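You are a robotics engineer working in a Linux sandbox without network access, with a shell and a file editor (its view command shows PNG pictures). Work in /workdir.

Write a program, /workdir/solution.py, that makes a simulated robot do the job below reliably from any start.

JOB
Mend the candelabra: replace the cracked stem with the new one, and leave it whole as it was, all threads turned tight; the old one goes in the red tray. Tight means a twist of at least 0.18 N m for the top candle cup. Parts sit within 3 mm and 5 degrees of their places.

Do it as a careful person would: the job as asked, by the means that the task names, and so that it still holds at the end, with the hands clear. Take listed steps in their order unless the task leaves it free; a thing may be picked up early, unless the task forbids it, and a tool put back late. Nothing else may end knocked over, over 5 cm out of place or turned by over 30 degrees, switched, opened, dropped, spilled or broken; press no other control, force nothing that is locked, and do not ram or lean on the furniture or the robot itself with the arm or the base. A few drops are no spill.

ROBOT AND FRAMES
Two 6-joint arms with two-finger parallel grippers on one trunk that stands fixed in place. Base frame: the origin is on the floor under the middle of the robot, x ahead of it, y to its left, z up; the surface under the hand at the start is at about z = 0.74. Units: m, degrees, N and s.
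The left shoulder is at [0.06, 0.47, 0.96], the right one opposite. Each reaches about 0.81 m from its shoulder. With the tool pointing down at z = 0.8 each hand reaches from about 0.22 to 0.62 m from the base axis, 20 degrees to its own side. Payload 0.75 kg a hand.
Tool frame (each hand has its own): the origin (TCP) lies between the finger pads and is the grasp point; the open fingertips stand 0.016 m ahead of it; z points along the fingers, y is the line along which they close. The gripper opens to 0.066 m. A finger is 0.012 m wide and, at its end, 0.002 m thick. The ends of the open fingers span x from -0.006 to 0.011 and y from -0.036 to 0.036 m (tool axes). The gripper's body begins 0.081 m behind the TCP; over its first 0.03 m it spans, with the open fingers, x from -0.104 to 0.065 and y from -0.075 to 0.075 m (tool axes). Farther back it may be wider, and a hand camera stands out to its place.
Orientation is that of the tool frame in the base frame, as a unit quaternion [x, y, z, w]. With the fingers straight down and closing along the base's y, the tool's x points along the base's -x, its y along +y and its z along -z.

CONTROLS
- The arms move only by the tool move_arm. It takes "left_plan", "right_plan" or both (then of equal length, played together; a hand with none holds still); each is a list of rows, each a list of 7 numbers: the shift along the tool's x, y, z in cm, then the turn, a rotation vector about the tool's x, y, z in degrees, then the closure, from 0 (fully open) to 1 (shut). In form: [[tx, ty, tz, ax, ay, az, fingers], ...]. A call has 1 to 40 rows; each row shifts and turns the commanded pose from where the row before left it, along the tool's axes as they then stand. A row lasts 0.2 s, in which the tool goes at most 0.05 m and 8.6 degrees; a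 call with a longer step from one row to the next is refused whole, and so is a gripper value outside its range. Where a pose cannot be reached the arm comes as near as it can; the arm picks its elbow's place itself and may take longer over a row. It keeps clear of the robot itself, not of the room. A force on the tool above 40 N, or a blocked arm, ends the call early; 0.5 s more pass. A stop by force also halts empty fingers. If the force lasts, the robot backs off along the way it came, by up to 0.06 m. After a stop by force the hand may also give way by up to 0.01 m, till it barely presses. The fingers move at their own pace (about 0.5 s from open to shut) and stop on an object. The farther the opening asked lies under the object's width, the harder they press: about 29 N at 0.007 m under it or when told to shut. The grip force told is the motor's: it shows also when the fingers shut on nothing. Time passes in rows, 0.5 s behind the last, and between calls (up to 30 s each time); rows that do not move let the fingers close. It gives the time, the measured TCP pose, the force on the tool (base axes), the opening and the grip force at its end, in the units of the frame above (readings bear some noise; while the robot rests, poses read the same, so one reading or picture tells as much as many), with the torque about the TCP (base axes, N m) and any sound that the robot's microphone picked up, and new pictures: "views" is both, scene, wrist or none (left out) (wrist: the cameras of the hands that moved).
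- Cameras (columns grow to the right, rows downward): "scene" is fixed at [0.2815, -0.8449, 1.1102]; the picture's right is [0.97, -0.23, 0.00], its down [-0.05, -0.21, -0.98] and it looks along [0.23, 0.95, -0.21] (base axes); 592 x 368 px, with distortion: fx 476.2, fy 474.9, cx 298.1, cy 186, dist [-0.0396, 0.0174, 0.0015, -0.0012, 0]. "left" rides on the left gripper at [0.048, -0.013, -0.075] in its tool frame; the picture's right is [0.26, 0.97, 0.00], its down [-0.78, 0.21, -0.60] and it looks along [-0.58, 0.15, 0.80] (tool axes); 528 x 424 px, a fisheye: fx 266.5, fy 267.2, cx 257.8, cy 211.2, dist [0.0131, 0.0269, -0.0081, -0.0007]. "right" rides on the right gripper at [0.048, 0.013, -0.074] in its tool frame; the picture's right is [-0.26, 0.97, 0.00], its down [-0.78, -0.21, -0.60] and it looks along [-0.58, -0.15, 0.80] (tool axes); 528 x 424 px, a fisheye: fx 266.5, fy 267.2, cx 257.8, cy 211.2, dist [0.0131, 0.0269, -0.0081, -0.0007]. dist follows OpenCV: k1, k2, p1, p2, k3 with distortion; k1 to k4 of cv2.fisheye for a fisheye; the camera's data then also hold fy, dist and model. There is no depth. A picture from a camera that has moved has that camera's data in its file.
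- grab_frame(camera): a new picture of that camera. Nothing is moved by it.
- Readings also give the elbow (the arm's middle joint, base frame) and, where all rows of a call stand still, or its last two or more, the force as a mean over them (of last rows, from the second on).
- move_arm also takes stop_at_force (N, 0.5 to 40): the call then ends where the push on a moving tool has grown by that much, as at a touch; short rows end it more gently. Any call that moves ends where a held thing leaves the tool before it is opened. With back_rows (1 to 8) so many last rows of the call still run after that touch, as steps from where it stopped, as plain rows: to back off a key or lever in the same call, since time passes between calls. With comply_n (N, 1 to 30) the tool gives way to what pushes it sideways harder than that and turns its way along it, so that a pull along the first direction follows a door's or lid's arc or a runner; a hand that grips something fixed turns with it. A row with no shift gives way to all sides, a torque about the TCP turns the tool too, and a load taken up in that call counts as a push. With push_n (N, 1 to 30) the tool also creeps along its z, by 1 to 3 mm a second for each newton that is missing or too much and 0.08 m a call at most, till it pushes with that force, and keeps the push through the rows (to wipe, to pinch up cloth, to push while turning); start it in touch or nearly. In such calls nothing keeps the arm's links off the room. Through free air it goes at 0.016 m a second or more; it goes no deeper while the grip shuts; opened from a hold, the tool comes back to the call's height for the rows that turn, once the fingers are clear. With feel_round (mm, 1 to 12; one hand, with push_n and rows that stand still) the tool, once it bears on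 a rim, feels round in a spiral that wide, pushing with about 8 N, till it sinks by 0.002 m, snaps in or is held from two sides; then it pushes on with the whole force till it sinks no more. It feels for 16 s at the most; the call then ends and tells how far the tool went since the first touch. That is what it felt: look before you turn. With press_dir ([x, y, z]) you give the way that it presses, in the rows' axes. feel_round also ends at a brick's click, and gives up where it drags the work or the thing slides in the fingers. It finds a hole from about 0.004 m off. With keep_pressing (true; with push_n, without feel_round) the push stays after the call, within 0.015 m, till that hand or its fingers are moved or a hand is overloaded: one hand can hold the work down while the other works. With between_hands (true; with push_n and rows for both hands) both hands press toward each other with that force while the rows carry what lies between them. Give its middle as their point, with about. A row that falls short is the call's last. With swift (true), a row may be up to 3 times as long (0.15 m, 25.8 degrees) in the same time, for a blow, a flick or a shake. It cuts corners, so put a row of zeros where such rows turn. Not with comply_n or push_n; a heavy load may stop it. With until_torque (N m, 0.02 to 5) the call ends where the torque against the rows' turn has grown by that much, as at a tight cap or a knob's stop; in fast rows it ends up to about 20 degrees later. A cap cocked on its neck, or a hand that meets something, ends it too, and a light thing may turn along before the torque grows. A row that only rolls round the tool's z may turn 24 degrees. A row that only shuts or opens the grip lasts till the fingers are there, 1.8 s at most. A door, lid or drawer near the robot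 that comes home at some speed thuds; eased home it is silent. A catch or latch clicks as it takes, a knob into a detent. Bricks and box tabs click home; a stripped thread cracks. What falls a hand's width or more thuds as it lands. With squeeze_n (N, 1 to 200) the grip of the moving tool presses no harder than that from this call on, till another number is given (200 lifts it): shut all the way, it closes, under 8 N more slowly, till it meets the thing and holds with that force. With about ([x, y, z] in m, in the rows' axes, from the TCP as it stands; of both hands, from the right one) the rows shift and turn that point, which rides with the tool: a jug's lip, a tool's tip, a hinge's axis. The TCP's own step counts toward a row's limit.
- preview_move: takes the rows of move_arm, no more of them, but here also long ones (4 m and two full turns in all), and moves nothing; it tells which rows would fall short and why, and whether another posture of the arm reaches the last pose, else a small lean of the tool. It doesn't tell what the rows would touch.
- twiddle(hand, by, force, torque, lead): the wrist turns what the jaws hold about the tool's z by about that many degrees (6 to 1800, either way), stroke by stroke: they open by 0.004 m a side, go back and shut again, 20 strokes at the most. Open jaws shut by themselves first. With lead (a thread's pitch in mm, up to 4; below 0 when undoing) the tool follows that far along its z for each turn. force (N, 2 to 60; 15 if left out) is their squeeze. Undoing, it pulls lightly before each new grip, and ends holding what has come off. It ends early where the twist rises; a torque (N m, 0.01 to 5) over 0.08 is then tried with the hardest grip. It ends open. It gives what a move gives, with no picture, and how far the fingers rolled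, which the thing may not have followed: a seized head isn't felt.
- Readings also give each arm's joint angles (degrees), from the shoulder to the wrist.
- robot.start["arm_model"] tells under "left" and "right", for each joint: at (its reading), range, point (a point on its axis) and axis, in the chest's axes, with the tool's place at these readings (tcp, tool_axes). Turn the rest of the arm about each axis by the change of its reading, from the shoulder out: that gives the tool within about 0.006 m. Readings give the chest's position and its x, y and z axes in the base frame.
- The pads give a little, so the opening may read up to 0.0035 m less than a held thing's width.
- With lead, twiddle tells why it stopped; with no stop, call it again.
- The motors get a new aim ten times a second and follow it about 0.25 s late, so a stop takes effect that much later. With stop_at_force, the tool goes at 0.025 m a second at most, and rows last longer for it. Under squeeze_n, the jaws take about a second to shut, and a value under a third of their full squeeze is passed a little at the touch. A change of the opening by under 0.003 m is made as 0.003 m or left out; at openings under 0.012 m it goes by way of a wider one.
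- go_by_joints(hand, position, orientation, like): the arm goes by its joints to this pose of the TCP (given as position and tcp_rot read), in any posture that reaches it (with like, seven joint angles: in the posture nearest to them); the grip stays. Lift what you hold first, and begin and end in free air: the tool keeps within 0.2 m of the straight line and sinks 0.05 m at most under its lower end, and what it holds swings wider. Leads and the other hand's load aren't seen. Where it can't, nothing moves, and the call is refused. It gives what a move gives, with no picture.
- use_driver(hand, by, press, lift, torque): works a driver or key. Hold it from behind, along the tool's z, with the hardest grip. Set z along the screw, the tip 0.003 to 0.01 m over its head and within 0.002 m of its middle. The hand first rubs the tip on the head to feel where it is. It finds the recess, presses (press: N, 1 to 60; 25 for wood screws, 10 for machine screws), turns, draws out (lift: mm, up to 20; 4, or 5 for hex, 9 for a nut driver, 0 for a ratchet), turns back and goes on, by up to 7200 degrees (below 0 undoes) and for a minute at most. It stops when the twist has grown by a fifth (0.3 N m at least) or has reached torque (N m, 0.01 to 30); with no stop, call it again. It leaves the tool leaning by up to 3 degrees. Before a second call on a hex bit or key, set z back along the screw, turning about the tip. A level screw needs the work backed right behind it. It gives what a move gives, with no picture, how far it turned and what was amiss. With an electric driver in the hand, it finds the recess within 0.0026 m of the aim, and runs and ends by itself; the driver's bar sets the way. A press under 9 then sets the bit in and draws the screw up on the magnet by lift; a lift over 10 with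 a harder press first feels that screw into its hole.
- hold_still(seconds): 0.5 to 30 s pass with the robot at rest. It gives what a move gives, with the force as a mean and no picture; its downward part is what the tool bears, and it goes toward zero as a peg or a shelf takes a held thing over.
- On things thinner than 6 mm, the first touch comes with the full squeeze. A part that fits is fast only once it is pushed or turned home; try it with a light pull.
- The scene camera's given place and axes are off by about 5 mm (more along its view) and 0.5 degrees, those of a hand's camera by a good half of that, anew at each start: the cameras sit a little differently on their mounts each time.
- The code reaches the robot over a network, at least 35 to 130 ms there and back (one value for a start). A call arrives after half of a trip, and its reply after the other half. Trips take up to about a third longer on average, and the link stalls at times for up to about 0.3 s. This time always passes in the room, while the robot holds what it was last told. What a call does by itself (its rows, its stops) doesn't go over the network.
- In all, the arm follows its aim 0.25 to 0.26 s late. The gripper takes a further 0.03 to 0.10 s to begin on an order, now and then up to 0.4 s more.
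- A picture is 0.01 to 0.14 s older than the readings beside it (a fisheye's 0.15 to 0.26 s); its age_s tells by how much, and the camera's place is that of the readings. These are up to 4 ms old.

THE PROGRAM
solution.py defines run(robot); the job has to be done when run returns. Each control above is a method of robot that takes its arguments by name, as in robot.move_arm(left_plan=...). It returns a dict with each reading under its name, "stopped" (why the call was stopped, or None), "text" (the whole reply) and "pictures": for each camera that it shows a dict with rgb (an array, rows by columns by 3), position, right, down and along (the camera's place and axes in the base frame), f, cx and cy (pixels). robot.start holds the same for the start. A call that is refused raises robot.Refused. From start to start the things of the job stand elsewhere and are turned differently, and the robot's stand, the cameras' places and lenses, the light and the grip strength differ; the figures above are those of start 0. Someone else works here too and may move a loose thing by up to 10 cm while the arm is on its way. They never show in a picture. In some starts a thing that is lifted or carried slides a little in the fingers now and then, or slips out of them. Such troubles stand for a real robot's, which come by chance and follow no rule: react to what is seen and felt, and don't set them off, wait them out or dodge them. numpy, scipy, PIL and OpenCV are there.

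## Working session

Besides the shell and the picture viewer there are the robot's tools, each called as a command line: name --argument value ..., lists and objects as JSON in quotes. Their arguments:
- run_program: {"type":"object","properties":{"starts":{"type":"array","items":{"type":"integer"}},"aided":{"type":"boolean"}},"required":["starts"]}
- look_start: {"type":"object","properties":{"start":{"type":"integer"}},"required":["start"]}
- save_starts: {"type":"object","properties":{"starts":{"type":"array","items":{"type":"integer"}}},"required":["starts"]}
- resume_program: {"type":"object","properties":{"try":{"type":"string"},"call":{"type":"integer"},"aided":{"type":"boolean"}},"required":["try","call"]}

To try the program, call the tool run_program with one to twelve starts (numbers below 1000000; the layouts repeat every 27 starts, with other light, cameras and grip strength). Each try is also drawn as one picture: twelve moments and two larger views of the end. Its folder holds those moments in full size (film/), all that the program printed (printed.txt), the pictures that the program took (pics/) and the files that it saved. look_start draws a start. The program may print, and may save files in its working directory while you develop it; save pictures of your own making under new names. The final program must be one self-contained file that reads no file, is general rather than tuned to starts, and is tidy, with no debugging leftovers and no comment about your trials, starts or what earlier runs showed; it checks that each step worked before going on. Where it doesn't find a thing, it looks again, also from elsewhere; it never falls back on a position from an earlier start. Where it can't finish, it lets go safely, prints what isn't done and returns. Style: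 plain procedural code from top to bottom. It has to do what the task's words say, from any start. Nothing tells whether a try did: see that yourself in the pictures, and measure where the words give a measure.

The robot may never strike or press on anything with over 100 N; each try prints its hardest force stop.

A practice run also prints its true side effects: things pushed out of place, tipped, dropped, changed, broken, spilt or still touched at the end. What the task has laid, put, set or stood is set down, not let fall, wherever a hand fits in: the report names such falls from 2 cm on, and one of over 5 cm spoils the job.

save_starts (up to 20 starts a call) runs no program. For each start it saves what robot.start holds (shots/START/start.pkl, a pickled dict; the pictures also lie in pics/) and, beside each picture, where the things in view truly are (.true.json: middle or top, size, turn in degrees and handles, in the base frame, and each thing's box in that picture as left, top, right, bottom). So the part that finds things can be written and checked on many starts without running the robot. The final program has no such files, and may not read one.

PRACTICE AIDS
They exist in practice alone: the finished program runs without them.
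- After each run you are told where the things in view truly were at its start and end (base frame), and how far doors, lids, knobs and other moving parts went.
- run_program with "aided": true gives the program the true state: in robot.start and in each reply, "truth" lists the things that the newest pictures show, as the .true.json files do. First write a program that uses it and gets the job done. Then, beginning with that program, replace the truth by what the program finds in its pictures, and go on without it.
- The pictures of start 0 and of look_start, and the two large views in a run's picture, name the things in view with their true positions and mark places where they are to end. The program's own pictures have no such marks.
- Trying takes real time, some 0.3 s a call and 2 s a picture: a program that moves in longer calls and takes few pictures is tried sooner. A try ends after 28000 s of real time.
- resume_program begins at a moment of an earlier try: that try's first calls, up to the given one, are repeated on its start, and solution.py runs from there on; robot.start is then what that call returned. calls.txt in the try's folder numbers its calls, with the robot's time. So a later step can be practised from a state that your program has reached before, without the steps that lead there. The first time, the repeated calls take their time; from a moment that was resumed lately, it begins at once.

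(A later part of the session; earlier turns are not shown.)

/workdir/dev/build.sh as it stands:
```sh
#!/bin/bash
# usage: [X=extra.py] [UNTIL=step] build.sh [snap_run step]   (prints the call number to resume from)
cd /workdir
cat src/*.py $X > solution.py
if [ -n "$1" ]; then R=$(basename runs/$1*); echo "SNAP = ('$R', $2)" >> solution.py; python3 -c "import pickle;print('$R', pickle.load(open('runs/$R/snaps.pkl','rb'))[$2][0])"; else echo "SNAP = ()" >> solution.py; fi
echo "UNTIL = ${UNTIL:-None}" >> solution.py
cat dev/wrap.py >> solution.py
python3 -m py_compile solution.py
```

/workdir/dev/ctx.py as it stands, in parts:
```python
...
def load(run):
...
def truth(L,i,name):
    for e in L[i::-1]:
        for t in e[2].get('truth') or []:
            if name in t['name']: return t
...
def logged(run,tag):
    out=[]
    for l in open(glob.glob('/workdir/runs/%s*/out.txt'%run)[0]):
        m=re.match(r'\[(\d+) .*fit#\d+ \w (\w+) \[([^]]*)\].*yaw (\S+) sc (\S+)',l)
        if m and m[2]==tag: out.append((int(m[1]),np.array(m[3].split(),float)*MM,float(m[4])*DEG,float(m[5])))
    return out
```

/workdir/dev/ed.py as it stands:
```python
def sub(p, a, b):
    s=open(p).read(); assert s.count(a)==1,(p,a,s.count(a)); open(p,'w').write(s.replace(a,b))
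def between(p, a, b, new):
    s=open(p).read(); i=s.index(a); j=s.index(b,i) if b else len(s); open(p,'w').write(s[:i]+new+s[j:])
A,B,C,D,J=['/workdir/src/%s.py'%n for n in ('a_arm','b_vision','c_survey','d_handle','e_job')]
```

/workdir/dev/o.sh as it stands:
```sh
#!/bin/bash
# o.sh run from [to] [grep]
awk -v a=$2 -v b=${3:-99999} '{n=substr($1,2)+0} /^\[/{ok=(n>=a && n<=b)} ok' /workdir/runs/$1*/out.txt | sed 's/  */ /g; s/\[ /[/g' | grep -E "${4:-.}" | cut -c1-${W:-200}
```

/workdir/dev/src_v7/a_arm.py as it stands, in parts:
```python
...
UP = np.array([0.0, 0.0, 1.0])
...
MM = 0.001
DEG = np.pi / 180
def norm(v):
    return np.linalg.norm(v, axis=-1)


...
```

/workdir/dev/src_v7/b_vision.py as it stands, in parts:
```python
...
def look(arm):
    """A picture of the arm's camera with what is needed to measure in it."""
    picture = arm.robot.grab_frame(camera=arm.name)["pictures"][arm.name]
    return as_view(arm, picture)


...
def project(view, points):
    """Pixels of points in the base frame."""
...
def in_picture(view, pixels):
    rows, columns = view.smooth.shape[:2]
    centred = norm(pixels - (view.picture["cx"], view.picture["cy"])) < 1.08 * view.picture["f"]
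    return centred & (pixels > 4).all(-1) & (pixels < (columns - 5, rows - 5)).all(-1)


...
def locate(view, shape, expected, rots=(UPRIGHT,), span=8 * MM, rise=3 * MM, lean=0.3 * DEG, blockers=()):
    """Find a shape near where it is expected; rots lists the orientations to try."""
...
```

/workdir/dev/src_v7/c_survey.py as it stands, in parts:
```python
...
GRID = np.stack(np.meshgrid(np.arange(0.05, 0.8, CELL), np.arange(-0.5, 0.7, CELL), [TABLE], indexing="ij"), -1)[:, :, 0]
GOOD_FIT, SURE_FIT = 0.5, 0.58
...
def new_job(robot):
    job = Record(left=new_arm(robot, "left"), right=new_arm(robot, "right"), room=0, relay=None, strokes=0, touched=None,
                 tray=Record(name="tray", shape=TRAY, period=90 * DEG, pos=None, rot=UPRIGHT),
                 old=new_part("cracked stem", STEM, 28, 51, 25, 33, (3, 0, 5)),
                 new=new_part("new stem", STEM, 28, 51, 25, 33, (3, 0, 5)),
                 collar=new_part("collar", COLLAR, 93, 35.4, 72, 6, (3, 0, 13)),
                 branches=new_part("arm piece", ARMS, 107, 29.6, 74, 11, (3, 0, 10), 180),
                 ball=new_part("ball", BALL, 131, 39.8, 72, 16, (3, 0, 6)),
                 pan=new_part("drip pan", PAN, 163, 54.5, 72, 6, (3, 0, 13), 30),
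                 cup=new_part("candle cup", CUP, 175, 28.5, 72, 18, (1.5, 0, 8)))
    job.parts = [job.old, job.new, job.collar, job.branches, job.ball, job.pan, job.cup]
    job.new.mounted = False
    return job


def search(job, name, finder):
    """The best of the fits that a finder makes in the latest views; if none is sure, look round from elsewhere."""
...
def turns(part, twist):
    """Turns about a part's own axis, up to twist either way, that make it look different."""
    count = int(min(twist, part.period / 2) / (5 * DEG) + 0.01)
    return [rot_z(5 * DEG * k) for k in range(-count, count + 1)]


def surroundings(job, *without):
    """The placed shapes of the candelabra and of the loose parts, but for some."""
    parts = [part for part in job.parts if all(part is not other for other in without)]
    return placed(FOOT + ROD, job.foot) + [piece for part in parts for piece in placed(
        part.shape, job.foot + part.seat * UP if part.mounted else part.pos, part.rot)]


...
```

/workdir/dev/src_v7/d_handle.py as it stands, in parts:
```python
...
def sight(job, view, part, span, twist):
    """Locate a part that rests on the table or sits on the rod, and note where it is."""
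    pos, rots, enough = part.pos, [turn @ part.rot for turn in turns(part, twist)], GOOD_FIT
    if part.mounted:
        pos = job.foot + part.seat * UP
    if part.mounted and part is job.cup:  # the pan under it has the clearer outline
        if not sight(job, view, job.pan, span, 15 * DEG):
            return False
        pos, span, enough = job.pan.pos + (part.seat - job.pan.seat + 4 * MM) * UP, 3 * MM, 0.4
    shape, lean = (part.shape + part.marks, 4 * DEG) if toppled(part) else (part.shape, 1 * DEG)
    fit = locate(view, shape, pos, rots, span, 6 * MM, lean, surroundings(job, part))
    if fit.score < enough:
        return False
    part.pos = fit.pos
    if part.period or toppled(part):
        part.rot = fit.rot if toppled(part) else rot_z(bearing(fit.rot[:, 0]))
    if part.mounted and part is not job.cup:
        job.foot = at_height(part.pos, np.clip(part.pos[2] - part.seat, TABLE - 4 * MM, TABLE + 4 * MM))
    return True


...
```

```bash
cd /workdir && cat > dev/walk.py <<'EOF'
import re,glob,sys,numpy as np
np.set_printoptions(suppress=True,precision=1,linewidth=200)
num=lambda s:np.array([float(x) for x in s.split()])
S=np.array([60,470.])
for f in sorted(sum([glob.glob('runs/%s*/out.txt'%a) for a in sys.argv[1:]],[])):
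    L=open(f).read().split('\n'); step=-1; foot=None; f0=None; offs=[]; fit=None; z=[]; lastroll=0; fit0=None; d180=[];tcp=None;f1=None
    for l in L:
        m=re.search(r'STEP (\d+)',l)
        if m:
            step=int(m[1])
        m=re.search(r'TRUTH.*foot (-?\d+) (-?\d+) \d+ y(-?\d+)',l)
        if m: foot=np.array([int(x) for x in m.groups()],float)
        m=re.search(r'PLAN foot \[(.*?)\]',l)
        if m and foot is None: pf=num(m[1])
        if step!=14: continue
        m=re.search(r'fit#\d+ l brass3 \[(.*?)\].* sc ([\d.]+)',l)
        if m:
            if fit is None or float(m[2])>fs: fit=num(m[1]); fs=float(m[2])
        m=re.search(r'roll (-?[\d.]+) lag \S+ \[(.*?)\]',l)
        if m:
            if not offs and fit is not None and fit0 is None: fit0=fit
            lastroll=float(m[1]); tcp=num(m[2]); fit=None
        m=re.search(r'mv l \d+ \[(.*?)\]',l)
        if m: tcp=num(m[1])
        m=re.search(r'gap l 0\.?0? -> [\d.]+ \[(.*?)\]',l)
        if m and lastroll<-150 and fit is not None:
            if not offs: d180=fit-fit0; f0=fit
            offs.append(tcp-fit); f1=fit
    if not offs: continue
    r=(f0[:2]-S); R=np.linalg.norm(r); r/=R; t=np.array([-r[1],r[0]]); M=np.array([r,t])
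    o=np.array(offs)
    print(f[5:-8].ljust(13),'r %d n %d'%(R,len(o)),'tcp-cup',M@o.mean(0)[:2],'sd',(o[:,:2]@M.T).std(0),'look(-157)-look(0)',M@d180[:2],'walk',M@(f1-f0)[:2])
EOF
python3 dev/walk.py 031 033 035 | sort -k3 -n
```

```text
031_start81   r 430 n 7 tcp-cup [-1.9  0.4] sd [0.3 0.4] look(-157)-look(0) [ 2.  -0.5] walk [-0.8 -1.8]
031_start97   r 456 n 7 tcp-cup [-1.2  0.2] sd [0.7 0.2] look(-157)-look(0) [3. 0.] walk [ 0.  -0.4]
031_start105  r 464 n 7 tcp-cup [-1.2  0.5] sd [0.5 0.5] look(-157)-look(0) [2.9 0.1] walk [0.3 0.3]
033_start105  r 468 n 7 tcp-cup [-1.2  0.2] sd [0.2 0.2] look(-157)-look(0) [2.7 0.1] walk [ 0.1 -0.5]
033_start48   r 483 n 9 tcp-cup [-1.3  0.5] sd [0.6 0.3] look(-157)-look(0) [ 2.8 -0.1] walk [-0.9 -0.5]
035_start48   r 483 n 8 tcp-cup [-1.3  0.4] sd [0.7 0.4] look(-157)-look(0) [ 3.  -0.2] walk [-0.8 -0.6]
033_start85   r 488 n 8 tcp-cup [-1.3  0.4] sd [0.6 0.3] look(-157)-look(0) [ 2.5 -0.1] walk [-0.6 -4. ]
033_start101  r 490 n 8 tcp-cup [-1.3  0.7] sd [0.6 0.5] look(-157)-look(0) [2.6 0.3] walk [-0.2 -0.7]
031_start104  r 503 n 7 tcp-cup [-1.4  1. ] sd [0.6 0.3] look(-157)-look(0) [2.9 0. ] walk [-0.1 -0.3]
035_start38   r 505 n 7 tcp-cup [-1.5  0.5] sd [0.5 0.3] look(-157)-look(0) [1.9 0.3] walk [-0.3 -0.5]
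033_start38   r 507 n 7 tcp-cup [-1.2  0.8] sd [0.3 0.2] look(-157)-look(0) [2.6 0.1] walk [-0.2 -0.4]
031_start88   r 516 n 7 tcp-cup [-1.2  0.5] sd [0.4 0.3] look(-157)-look(0) [2.1 0.5] walk [-0.3 -0.2]
033_start52   r 536 n 7 tcp-cup [-0.9  0.2] sd [0.3 0.3] look(-157)-look(0) [ 2.2 -1.2] walk [-0.3  0.2]
033_start46   r 553 n 7 tcp-cup [-1.8  0.5] sd [0.6 0.3] look(-157)-look(0) [ 2.  -0.1] walk [-1.5 -2.8]
035_start127  r 555 n 7 tcp-cup [-2.4  0.5] sd [0.4 0.2] look(-157)-look(0) [ 1.4 -0.2] walk [-3. -5.]
031_start86   r 562 n 7 tcp-cup [-1.9  0.1] sd [0.5 0.5] look(-157)-look(0) [ 2.5 -0.1] walk [ 0.4 -0.7]
033_start107  r 564 n 7 tcp-cup [-1.3  0.4] sd [0.7 0.5] look(-157)-look(0) [ 2.8 -0.4] walk [-3.1 -3.4]
035_start113  r 565 n 7 tcp-cup [-1.9  0.7] sd [0.6 0.5] look(-157)-look(0) [3.1 0.2] walk [-0.9 -0.6]
035_start107  r 566 n 7 tcp-cup [-1.9  0.5] sd [0.6 0.2] look(-157)-look(0) [3.1 0.1] walk [-0.4 -0.2]
033_start49   r 569 n 7 tcp-cup [-1.5  0.3] sd [0.3 0.3] look(-157)-look(0) [2.8 0.4] walk [-1.4 -2.3]
035_start130  r 570 n 7 tcp-cup [-1.9  0.9] sd [0.6 0.4] look(-157)-look(0) [ 3.2 -0.1] walk [-0.  -0.6]
033_start42   r 572 n 7 tcp-cup [-4.8  0.5] sd [0.7 0.2] look(-157)-look(0) [2.7 0.2] walk [-3.8 -5.9]
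031_start94   r 574 n 7 tcp-cup [-2.2  0.6] sd [0.7 0.3] look(-157)-look(0) [ 2.3 -0.1] walk [ 0.3 -0.6]
035_start42   r 574 n 7 tcp-cup [-2.2  0.7] sd [0.4 0.6] look(-157)-look(0) [ 2.3 -0.1] walk [-0.3 -2.1]
035_start121  r 575 n 7 tcp-cup [-1.8  0.7] sd [0.5 0.2] look(-157)-look(0) [2.8 0.3] walk [ 0.1 -0.3]
035_start111  r 576 n 9 tcp-cup [-2.9  0.5] sd [0.3 0.5] look(-157)-look(0) [2.1 0. ] walk [-1.6 -8.7]
035_start110  r 578 n 7 tcp-cup [-2.6  0.5] sd [0.4 0.3] look(-157)-look(0) [ 2.1 -0.2] walk [ 0.1 -2. ]
```

```bash
cd /workdir && W=150 dev/o.sh 035_start111 486 496 | cut -c1-140; echo; W=150 dev/o.sh 035_start127 477 477 fit; grep -n -B12 "collar is not between" runs/035_start38/out.txt | sed 's/  */ /g' | cut -c1-170
```

```text
[486 906s] roll -155.11 lag -0.2 [456.6 56. 938.8] F [0.1 -0.1 -0.9] Tr -0.01 gap 44.5
[487 906s] TRUTH foot 459 52 833 y-35 t0; new 459 52 800 y-84 t0; collar 459 52 840 y-37 t0; piece 459 52 870 y-35 t0; ball 459 52 887 y-37 
[487 906s] fit#304 l brass1 [454.1 53.5 905.2] tilt [-0.1 -0.3] yaw -2 sc 0.85 sup 0.85 n 79
[487 906s] fit#305 l brass3 [455.7 52.6 916.3] tilt [0.7 -0.9] yaw -112 sc 0.72 sup 0.77 n 156
[488 908s] mv l 1 [454.7 54.2 937.8] err [0.1 -0.3 -4.3] q [1. 84. -155.] F [1.6 -2.5 -0.1] gap 44.5
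[489 909s] mv l 1 [453.7 55. 939.9] err [-0.9 0.5 -2.2] q [1. 84. -155.] F [0.8 -1.3 -0.7] gap 44.5
[490 911s] gap l 0 -> 28.8 [453.2 55.6 939.4]
[491 912s] !! stopped in row 3 (left hand): the torque grew by the amount asked; the commanded pose is now the measured one ['stopped in row
[492 913s] ANCHOR l go_by_joints moved [-0.01 0. 0.01 0.01 0. -0.19]
[492 913s] roll -119.82 lag 0.19 [454.3 56.4 940.9] F [0.1 -0.1 2.7] Tr -0.03 gap 28.5
[493 914s] gap l 44.5 -> 44.5 [454.3 55.7 940.5]
[494 916s] roll -25.95 lag -0.04 [454.3 55.9 942.9] F [-0.5 0.4 0.7] Tr 0.00 gap 44.5
[495 916s] TRUTH foot 458 51 833 y-37 t0; new 458 51 800 y-86 t0; collar 457 51 840 y-38 t0; piece 457 51 870 y-37 t0; ball 458 51 887 y-39 
[495 916s] fit#306 l brass1 [454. 51.6 910.8] tilt [0.2 0.2] yaw -6 sc 0.74 sup 0.77 n 80
[495 916s] fit#307 l brass3 [455.7 50.4 932.6] tilt [-0.1 0.9] yaw -145 sc 0.30 sup 0.33 n 174
[495 916s] fit#308 l brass3 [453.3 51.4 926.6] tilt [0. 0.2] yaw -145 sc 0.22 sup 0.28 n 168
Setback: the candle cup is not between the fingers.
[496 917s] gap r 66.0 -> 65.9 [413.2 -284. 1060.3]

[477 928s] fit#360 l brass1 [472.1 104. 904.6] tilt [0.1 0. ] yaw 4 sc 0.68 sup 0.64 n 81
[477 928s] fit#361 l brass1 [471.3 103.6 908.3] tilt [0.1 -0. ] yaw 3 sc 0.63 sup 0.60 n 81
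[477 928s] fit#362 l brass3 [468.6 103.9 916.9] tilt [-1. 0.1] yaw -66 sc 0.61 sup 0.60 n 160
[477 928s] fit#363 l brass3 [470.1 104.8 921.5] tilt [0.7 -0.8] yaw -67 sc 0.25 sup 0.20 n 164
511-[266 541s] mv l 4 [369.8 130.1 826.2] err [ 1.1 -0.6 1.6] q [ 3. -51. -2.] F [ 0.3 -0.1 -1.1] gap 65.5
512-[267 541s] TRUTH new 398 97 801 y-144 t0
513-[267 541s] fit#238 l blue1 [397.9 97.7 768.3] tilt [-0.4 -0.2] yaw -27 sc 0.71 sup 0.88 n 141
514-[267 541s] STEP 9 call 267 mount ['collar']
515-[267 541s] PLAN foot [397.9 97.7] relay [360. -75.] [('crac', 0, [360, -75]), ('new ', 0, [360, -75]), ('coll', 0, [325, 310]), ('arm ', 0, [555, 125]), ('ball', 0, [
516-[268 548s] mv l 6 [311.5 319.9 817.6] err [ -58.3 189.7 -182.4] q [ 0. 14. 1.] F [-0.6 -0.4 -1. ] gap 65.5
517-[269 548s] fit#239 l brass1 [325.1 307. 741.6] tilt [ 0.4 -0.3] yaw 17 sc 0.88 sup 0.95 n 81
518-[270 550s] mv l 3 [314.1 313.7 794.7] err [-0.5 0.3 -0.4] q [-0. 9. 2.] F [ 0.2 -0.1 -0.9] gap 65.5
519-[271 553s] mv l 5 [321.8 308.3 760.7] err [-2.1 0.5 -1.2] q [ 4. 2. -4.] F [-0.9 0.6 -0.7] gap 65.5
520-[272 553s] TRUTH collar 281 253 747 y-22 t0
521-[272 553s] fit#240 l brass1 [326.6 305.4 747.7] tilt [-0.1 0.1] yaw 18 sc 0.08 sup 0.13 n 123
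522-[272 553s] fit#241 l brass1 [325.2 306.6 741.7] tilt [ 0. -0.] yaw 18 sc 0.04 sup 0.06 n 121
523:Setback: the collar is not between the fingers.
```

```bash
cd /workdir && cat > dev/cupz.py <<'EOF'
import re,glob,sys,numpy as np
np.set_printoptions(suppress=True,precision=1,linewidth=200)
num=lambda s:np.array([float(x) for x in s.split()])
rows=[]
for f in sorted(sum([glob.glob('runs/%s*/out.txt'%a) for a in sys.argv[1:]],[])):
    step=-1; cur={}; roll=0; tz=933
    for l in open(f):
        m=re.search(r'STEP (\d+)',l)
        if m: step=int(m[1]); roll=0
        m=re.search(r'TRUTH.*cup (-?\d+) (-?\d+) (\d+)',l)
        if m: tz=int(m[3])
        if step not in (1,2,14): continue
        m=re.search(r'roll (-?[\d.]+) lag',l)
        if m: roll=float(m[1])
        m=re.search(r'^\[(\d+) .*fit#\d+ l brass([13]) \[(.*?)\].* sc ([\d.]+) .* n (\d+)',l)
        if m:
            d=cur.setdefault(int(m[1]),dict(roll=roll,tz=tz))
            if m[2] not in d or float(m[4])>d[m[2]][1]: d[m[2]]=(num(m[3]),float(m[4]),int(m[5]))
    for n,d in cur.items():
        if '1' in d and '3' in d: rows.append((f[5:-8],n,d['roll'],d['1'][0][2]-903,d['3'][0][2]-(d['tz']-18),d['1'][1],d['3'][1],np.linalg.norm((d['1'][0]-d['3'][0])[:2]),d['3'][2]))
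A=np.array([r[2:] for r in rows])
for name,sel in (('far0',(abs(A[:,0])<5)&(A[:,6]<130)),('0',(abs(A[:,0])<5)&(A[:,6]>=130)),('28',abs(abs(A[:,0])-28)<8),('+157',A[:,0]>100),('-157',A[:,0]<-100)):
    a=A[sel]; P=[0,5,50,95,100]
    print(name,len(a),'pan dz',np.percentile(a[:,1],P),'cup dz',np.percentile(a[:,2],P),'cup sc',(100*np.percentile(a[:,4],P)).round(),'xy',np.percentile(a[:,5],P))
for r in rows:
    if r[6]<.5 : print(r[0],r[1],np.array(r[2:]).round(2).tolist())
EOF
python3 dev/cupz.py 031 033 035
```

```text
far0 92 pan dz [-3.9 -1.4  1.5  4.4  5.7] cup dz [-4.3 -1.9  1.4  4.4  6.4] cup sc [57. 63. 71. 78. 83.] xy [0.1 0.3 1.6 3.3 4. ]
0 90 pan dz [-1.5 -0.4  2.1  4.2  6.7] cup dz [-2.  -1.1  2.   4.8  5.8] cup sc [62. 67. 78. 83. 86.] xy [0.1 0.1 0.7 2.9 3.3]
28 66 pan dz [-1.  -0.5  2.2  6.7  8.6] cup dz [-1.1 -0.3  2.2  4.9 17.6] cup sc [30. 61. 76. 84. 85.] xy [0.1 0.1 0.7 3.1 3.8]
+157 229 pan dz [-1.8 -0.5  2.8  6.4  7.1] cup dz [-2.3 -0.4  2.5  5.   7. ] cup sc [64. 69. 79. 85. 88.] xy [0.  0.2 1.5 2.6 3.4]
-157 196 pan dz [-0.6  0.1  2.7  5.8  7. ] cup dz [-2.4 -0.4  2.5  5.   6.2] cup sc [62. 68. 80. 85. 86.] xy [0.1 0.4 1.3 2.4 3.2]
031_start94 523 [-25.83, 8.5, 14.0, 0.73, 0.3, 3.04, 199.0]
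033_start48 533 [-28.75, 8.6, 16.2, 0.69, 0.37, 2.56, 162.0]
035_start111 495 [-25.95, 7.8, 17.6, 0.74, 0.3, 2.08, 174.0]
```

```bash
cd /workdir && cat dev/ctx.py; cat dev/replay.py
```

```text
# load(run): replays the survey of a run offline; returns job, L and view(i) for the picture of call i
import sys, glob, pickle, io, contextlib, os
sys.path.insert(0,'/workdir/dev')
for f in sorted(glob.glob('/workdir/src/*.py')): exec(compile(open(f).read(), f, 'exec'))
from fits import draw, sheet
np.set_printoptions(suppress=True, precision=2, linewidth=200)
def say(*a): print(*a)
def mm(v): return (np.asarray(v)*1000).round(1)
def dg(v): return (np.asarray(v)/DEG).round(2)
def load(run):
    d=glob.glob('/workdir/runs/%s*'%run)[0]; L=pickle.load(open(d+'/log.pkl','rb'))
    class R:
        start=L[0][2]; n=0
        def __getattr__(s,name):
            def call(**k): s.n+=1; assert L[s.n][0]==name; return L[s.n][2]
            return call
    S=pickle.load(open(d+'/snaps.pkl','rb')) if os.path.exists(d+'/snaps.pkl') else {}
    S.pop(0,None)
    if os.path.exists(d+'/job.pkl') or S:
        job=new_job(R()); c=pickle.load(open(d+'/job.pkl','rb')) if os.path.exists(d+'/job.pkl') else pickle.loads(S[min(S)][1])
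        for k in ('left','right','foot','tray','room','headroom'): setattr(job,k,getattr(c,k))
        job.branches.rot=c.branches.rot; job.new.pos=c.new.pos
    else:
        job=new_job(R()); survey(job); job.left.robot=job.right.robot=None; pickle.dump(job,open(d+'/job.pkl','wb'))
    def view(i):
        cam=L[i][1]['camera']; arm=getattr(job,cam)
        for a in (job.left,job.right): take_readings(a,[e[2] for e in L[:i] if a.name+'_plan' in e[1] or e[0]=='start'][-1])
        return as_view(arm,L[i][2]['pictures'][cam])
    return job,L,view
def truth(L,i,name):
    for e in L[i::-1]:
        for t in e[2].get('truth') or []:
            if name in t['name']: return t
def show(v,shape,pos,rot=UPRIGHT,label='',blockers=(),half=None): return draw(v.picture['rgb'],outline(v,placed(shape,pos,rot),blockers).pixels,label,half)
def ff(f): return '%s tilt %s yaw %.1f sc %.2f sup %.2f n %d'%(mm(f.pos),dg(f.rot[:2,2]).round(1),bearing(f.rot[:,0])/DEG,f.score,f.support,f.count)

import re
def logged(run,tag):
    out=[]
    for l in open(glob.glob('/workdir/runs/%s*/out.txt'%run)[0]):
        m=re.match(r'\[(\d+) .*fit#\d+ \w (\w+) \[([^]]*)\].*yaw (\S+) sc (\S+)',l)
        if m and m[2]==tag: out.append((int(m[1]),np.array(m[3].split(),float)*MM,float(m[4])*DEG,float(m[5])))
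    return out
# replay(run, upto, hook): replays a run with its own solution.py; returns its globals and the job
import sys, glob, pickle, io, contextlib
def replay(run, upto=10**6, patch=None):
    d=glob.glob('/workdir/runs/%s*'%run)[0]; G={'__name__':'sol'}
    exec(compile(open(d+'/solution.py').read(),'sol','exec'),G)
    jobs=[]; nj=G['new_job']
    def new_job(r): jobs.append(nj(r)); return jobs[-1]
    G['new_job']=new_job
    if patch: patch(G)
    with contextlib.redirect_stdout(io.StringIO()): G['run'](None,(d.split('/')[-1],upto))
    job=jobs[0]; job.left.robot=job.right.robot=None
    return G,job
if __name__=='__main__':
    G,job=replay(sys.argv[1],int(sys.argv[2])); pickle.dump(job,open('/workdir/dev/job_%s_%s.pkl'%tuple(sys.argv[1:3]),'wb'))
```

```bash
cd /workdir && python3 - <<'EOF'
exec(open('dev/ed.py').read())
sub('dev/ctx.py', '''        start=L[0][2]; n=0
''','''        start=L[0][2]; n=0
        class Refused(Exception): pass
        def go_by_joints(s,**k): raise s.Refused()
''')
sub('dev/ctx.py', "if a.name+'_plan' in e[1] or e[0]=='start'", "if a.name+'_plan' in e[1] or e[1].get('hand')==a.name or e[0]=='start'")
sub(D, '''    pos, rots, enough = part.pos, [turn @ part.rot for turn in turns(part, twist)], GOOD_FIT
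''','''    pos, rots, rise, enough = part.pos, [turn @ part.rot for turn in turns(part, twist)], 6 * MM, GOOD_FIT
''')
sub(D, '''        pos, span, enough = job.pan.pos + (part.seat - job.pan.seat + 4 * MM) * UP, 3 * MM, 0.4
''','''        pos, span, rise, enough = job.pan.pos + (part.seat - job.pan.seat + 2 * MM) * UP, 4 * MM, 9 * MM, 0.45
''')
sub(D, '''    fit = locate(view, shape, pos, rots, span, 6 * MM, lean, surroundings(job, part))
''','''    fit = locate(view, shape, pos, rots, span, rise, lean, surroundings(job, part))
''')
sub(C, '(1.5, 0, 8)', '(0.5, 0, 8)')
EOF
grep -n "\brise\b" src/*.py | head -30
cat > dev/t7.py <<'EOF'
exec(open('/workdir/dev/ctx.py').read())
import time
res=[]
for run in sys.argv[1:]:
    job,L,view=load(run)
    S=pickle.load(open(glob.glob('/workdir/runs/%s*/snaps.pkl'%run)[0],'rb'))
    c=pickle.loads(S[14][1]); job.branches.rot=c.branches.rot; job.pan.rot=c.pan.rot; job.foot=c.foot
    job.old.mounted=False; job.old.pos=c.old.pos; job.new.mounted=True
    calls=sorted({n for n,*_ in logged(run,'brass3') if S[14][0]<n<S[15][0] and L[n][0]=='grab_frame' and L[n][1]['camera']=='left'})
    out=[]
    for n in calls:
        v=view(n)
        if norm(v.tcp-job.foot-0.2*UP)>0.08: continue
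        t=time.time(); ok=sight(job,v,job.cup,10*MM,5*DEG)
        out.append('%d:%s'%(n,'%.1f'%(job.cup.pos[2]*1000-truth(L,n,'top candle')['centre'][2]*1000+18) if ok else 'FAIL'))
    print(run,' '.join(out),'%.2fs'%(time.time()-t))
EOF
python3 dev/t7.py 031_start94 033_start48 035_start111 035_start127 035_start42 035_start38 035_start113
```

```text
src/b_vision.py:268:def best_shift(view, shape, pos, rot, span, rise, blockers):
src/b_vision.py:269:    """The shift of a shape, within span sideways and rise in height, at which it fits the view best."""
src/b_vision.py:278:    extent = np.hypot(span, rise)
src/b_vision.py:279:    ticks = [size * np.arange(-int(extent / size), int(extent / size) + 1) for size in (pitch, pitch, min(deep, 2 * rise))]
src/b_vision.py:281:    shifts = shifts[(norm(shifts * FLAT) <= span) & (abs(shifts[:, 2]) <= rise)]
src/b_vision.py:290:def locate(view, shape, expected, rots=(UPRIGHT,), span=8 * MM, rise=3 * MM, lean=0.3 * DEG, blockers=()):
src/b_vision.py:292:    def best_of(pos, rots, span, rise):
src/b_vision.py:293:        return max([(*best_shift(view, shape, pos, rot, span, rise, blockers), rot) for rot in rots], key=lambda trial: trial[0])[1:]
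src/b_vision.py:294:    pos, rot = best_of(expected, rots, span, rise)
src/b_vision.py:297:    slack = [span, span, rise, lean, lean, 5 * DEG]
src/c_survey.py:123:    rise(arm)
src/c_survey.py:129:    rise(job.left)
src/c_survey.py:239:        sightings = [(view, COLUMN, locate(view, COLUMN, job.foot, span=span, rise=span / 2, lean=2 * DEG)) for view in views]
src/d_handle.py:9:def rise(arm):
src/d_handle.py:28:        rise(arm)
src/d_handle.py:35:    pos, rots, rise, enough = part.pos, [turn @ part.rot for turn in turns(part, twist)], 6 * MM, GOOD_FIT
src/d_handle.py:41:        pos, span, rise, enough = job.pan.pos + (part.seat - job.pan.seat + 2 * MM) * UP, 4 * MM, 9 * MM, 0.45
src/d_handle.py:43:    fit = locate(view, shape, pos, rots, span, rise, lean, surroundings(job, part))
src/d_handle.py:287:    fit = locate(view, stack(job), job.foot, span=14 * MM, rise=6 * MM, lean=1 * DEG, blockers=blockers)Traceback (most recent call last):
  File "/workdir/dev/t7.py", line 9, in <module>
    calls=sorted({n for n,*_ in logged(run,'brass3') if S[14][0]<n<S[15][0] and L[n][0]=='grab_frame' and L[n][1]['camera']=='left'})
                                                                   ~^^^^
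KeyError: 15
```

```bash
cd /workdir && sed -i 's/\brise(/go_up(/' src/*.py && grep -n "go_up" src/*.py && sed -i 's/<n<S\[15\]\[0\]/<n<(S[15][0] if 15 in S else 9999)/' dev/t7.py && python3 dev/t7.py 031_start94 033_start48 035_start111 035_start127 035_start42 035_start38 035_start113
```

```text
src/c_survey.py:123:    go_up(arm)
src/c_survey.py:129:    go_up(job.left)
src/d_handle.py:9:def go_up(arm):
src/d_handle.py:28:        go_up(arm)
031_start94 481:2.2 484:1.1 487:0.6 492:1.1 497:0.7 502:0.9 507:1.1 512:0.9 518:0.7 523:-0.1 0.64s
033_start48 482:-0.6 485:4.7 487:4.6 492:4.6 497:4.6 503:4.5 508:4.7 516:3.8 522:4.4 527:4.2 533:4.2 561:0.8 564:4.4 569:4.1 576:4.0 0.45s
035_start111 440:2.0 443:0.7 447:-0.5 452:3.6 458:2.3 463:-1.8 468:1.1 473:-1.9 481:-2.5 487:-1.0 495:0.8 522:-2.4 525:1.3 527:-1.1 533:0.1 0.50s
035_start127 422:-0.5 425:1.5 430:1.4 437:2.6 442:0.5 447:0.3 452:2.4 460:2.1 468:2.2 477:2.2 0.52s
035_start42 518:3.5 521:1.6 524:2.9 529:1.6 536:0.3 542:2.5 548:-0.8 556:2.7 562:1.6 570:2.1 0.55s
035_start38 450:2.3 453:3.4 456:3.0 464:3.0 469:3.1 474:3.1 479:3.0 484:3.0 490:2.5 496:2.6 0.62s
035_start113 403:4.1 406:4.6 409:4.5 416:3.2 421:2.8 428:1.7 435:2.5 440:3.8 445:3.8 451:3.6 0.46s
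```

```bash
cd /workdir && for r in 035_start38 033_start38; do W=330 dev/o.sh $r 0 9999 'PLAN' | head -1;  W=400 dev/o.sh $r 0 9999 'ring|STEP|Setb|GRIP|SPOT' | sed -E 's/TRUTH.*(ring [^;]*).*/\1/' | cut -c1-110 | tr '\n' '|'; echo; done
```

```text
[27 51s] PLAN foot [397.2 98.2] relay [360. -75.] [('crac', 0, [360, -75]), ('coll', 0, [325, 310]), ('arm ', 0, [555, 125]), ('ball', 0, [625, 230]), ('drip', 0, [290, 365]), ('cand', 0, [385, 350])]
[2 2s] STEP 0 call 2 prepare ['new stem']|[27 51s] STEP 1 call 27 loosen ['candle cup']|[88 174s] STEP 2 call 88 put_aside ['candle cup']|[112 217s] STEP 3 call 112 put_aside ['drip pan']|[127 248s] STEP 4 call 127 put_aside ['ball']|[130 253s] ring 336 507 790 y-81 t0|[144 279s] STEP 5 call 144 put_aside ['arm piece']|[169 340s] STEP 6 call 169 put_aside ['collar']|[187 376s] STEP 7 call 187 discard ['cracked stem']|[226 460s] STEP 8 call 226 mount ['new stem']|[228 463s] GRIP new stem left z [0.3 -0.09 -0.95] y [0.28 0.96 0. ] q [-28. 29. 111. 9. 23. -20.] effort 0.2 c|[230 467s] GRIP new stem left z [0.3 -0.09 -0.95] y [0.28 0.96 0. ] q [-28. 29. 110. 9. 23. -20.] effort 0.0 c|[267 541s] STEP 9 call 267 mount ['collar']|Setback: the collar is not between the fingers.|[323 643s] STEP 10 call 323 mount ['arm piece']|[358 717s] STEP 11 call 358 mount ['ball']|[384 764s] STEP 12 call 384 mount ['drip pan']|[422 827s] STEP 13 call 422 mount ['candle cup']|[448 878s] STEP 14 call 448 tighten ['candle cup']|[510 992s] STEP 15 call 510 inspect ['candle cup']|
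[25 49s] PLAN foot [398.7 97.3] relay [360. -75.] [('crac', 0, [360, -75]), ('coll', 0, [325, 310]), ('arm ', 0, [555, 125]), ('ball', 0, [625, 230]), ('drip', 0, [290, 365]), ('cand', 0, [385, 350])]
[0 0s] STEP 0 call 0 prepare ['new stem']|[25 49s] STEP 1 call 25 loosen ['candle cup']|[88 172s] STEP 2 call 88 put_aside ['candle cup']|[121 231s] STEP 3 call 121 put_aside ['drip pan']|[138 265s] STEP 4 call 138 put_aside ['ball']|[141 270s] ring 337 509 790 y-81 t0|[155 296s] STEP 5 call 155 put_aside ['arm piece']|[179 354s] STEP 6 call 179 put_aside ['collar']|[195 388s] STEP 7 call 195 discard ['cracked stem']|[233 471s] STEP 8 call 233 mount ['new stem']|[235 473s] GRIP new stem left z [0.45 -0.14 -0.88] y [0.29 0.96 0. ] q [-29. 28. 118. 40. 9. -50.] effort 0.2 |[237 478s] GRIP new stem left z [0.45 -0.14 -0.88] y [0.29 0.96 0. ] q [-29. 28. 118. 39. 9. -50.] effort 0.0 |[275 550s] STEP 9 call 275 mount ['collar']|[301 599s] STEP 10 call 301 mount ['arm piece']|[340 680s] STEP 11 call 340 mount ['ball']|[366 728s] STEP 12 call 366 mount ['drip pan']|[400 785s] STEP 13 call 400 mount ['candle cup']|[428 837s] STEP 14 call 428 tighten ['candle cup']|[497 959s] STEP 15 call 497 inspect ['candle cup']|
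```

```bash
cd /workdir && W=150 dev/o.sh 035_start38 20 28 'margin' | tr '\n' ' '; cat > dev/t8.py <<'EOF'
exec(open('/workdir/dev/ctx.py').read())
run=sys.argv[1]
job,L,view=load(run)
ims=[]
for n in map(int,sys.argv[2:]):
    while L[n][0]!='grab_frame': n+=1
    v=view(n); im=np.ascontiguousarray(v.picture['rgb'][...,::-1]).copy()
    edge=(abs(job.room)<0.006)&(job.room>0)
    px=project(v,GRID[edge]); 
    for p in px[in_picture(v,px)]: cv2.circle(im,(int(p[0]),int(p[1])),1,(0,255,0),-1)
    ims.append(im)
cv2.imwrite('/workdir/dev/m.png',np.hstack(ims))
for t in L[0][2]['truth']:
    if 'shirt' in t['name']: print(t['name'],t['centre'],t.get('size'),t.get('yaw'))
EOF
python3 dev/t8.py 035_start38 113 122
```

```text
[27 51s] margin 17 [27 51s] margin 29 [27 51s] margin 40 [27 51s] margin 15 [27 51s] margin 6 [27 51s] margin 2 folded orange t-shirt [0.336, 0.51, 0.771] [0.189, 0.229, 0.021] -89.0
folded red t-shirt [0.335, 0.502, 0.75] [0.189, 0.229, 0.021] -91.0
```

View /workdir/dev/m.png

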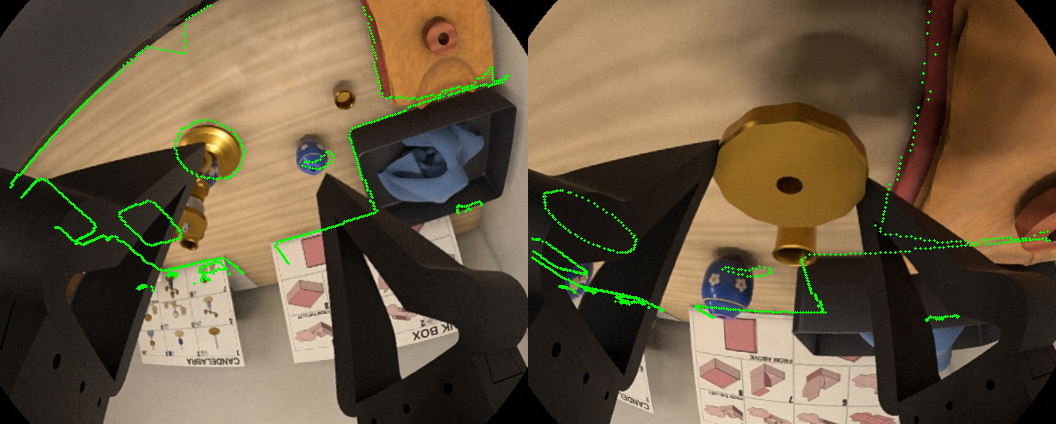

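```bash
cd /workdir && dev/build.sh && rm -rf runs/028* runs/029* runs/034*
```

```text
(no output)
```

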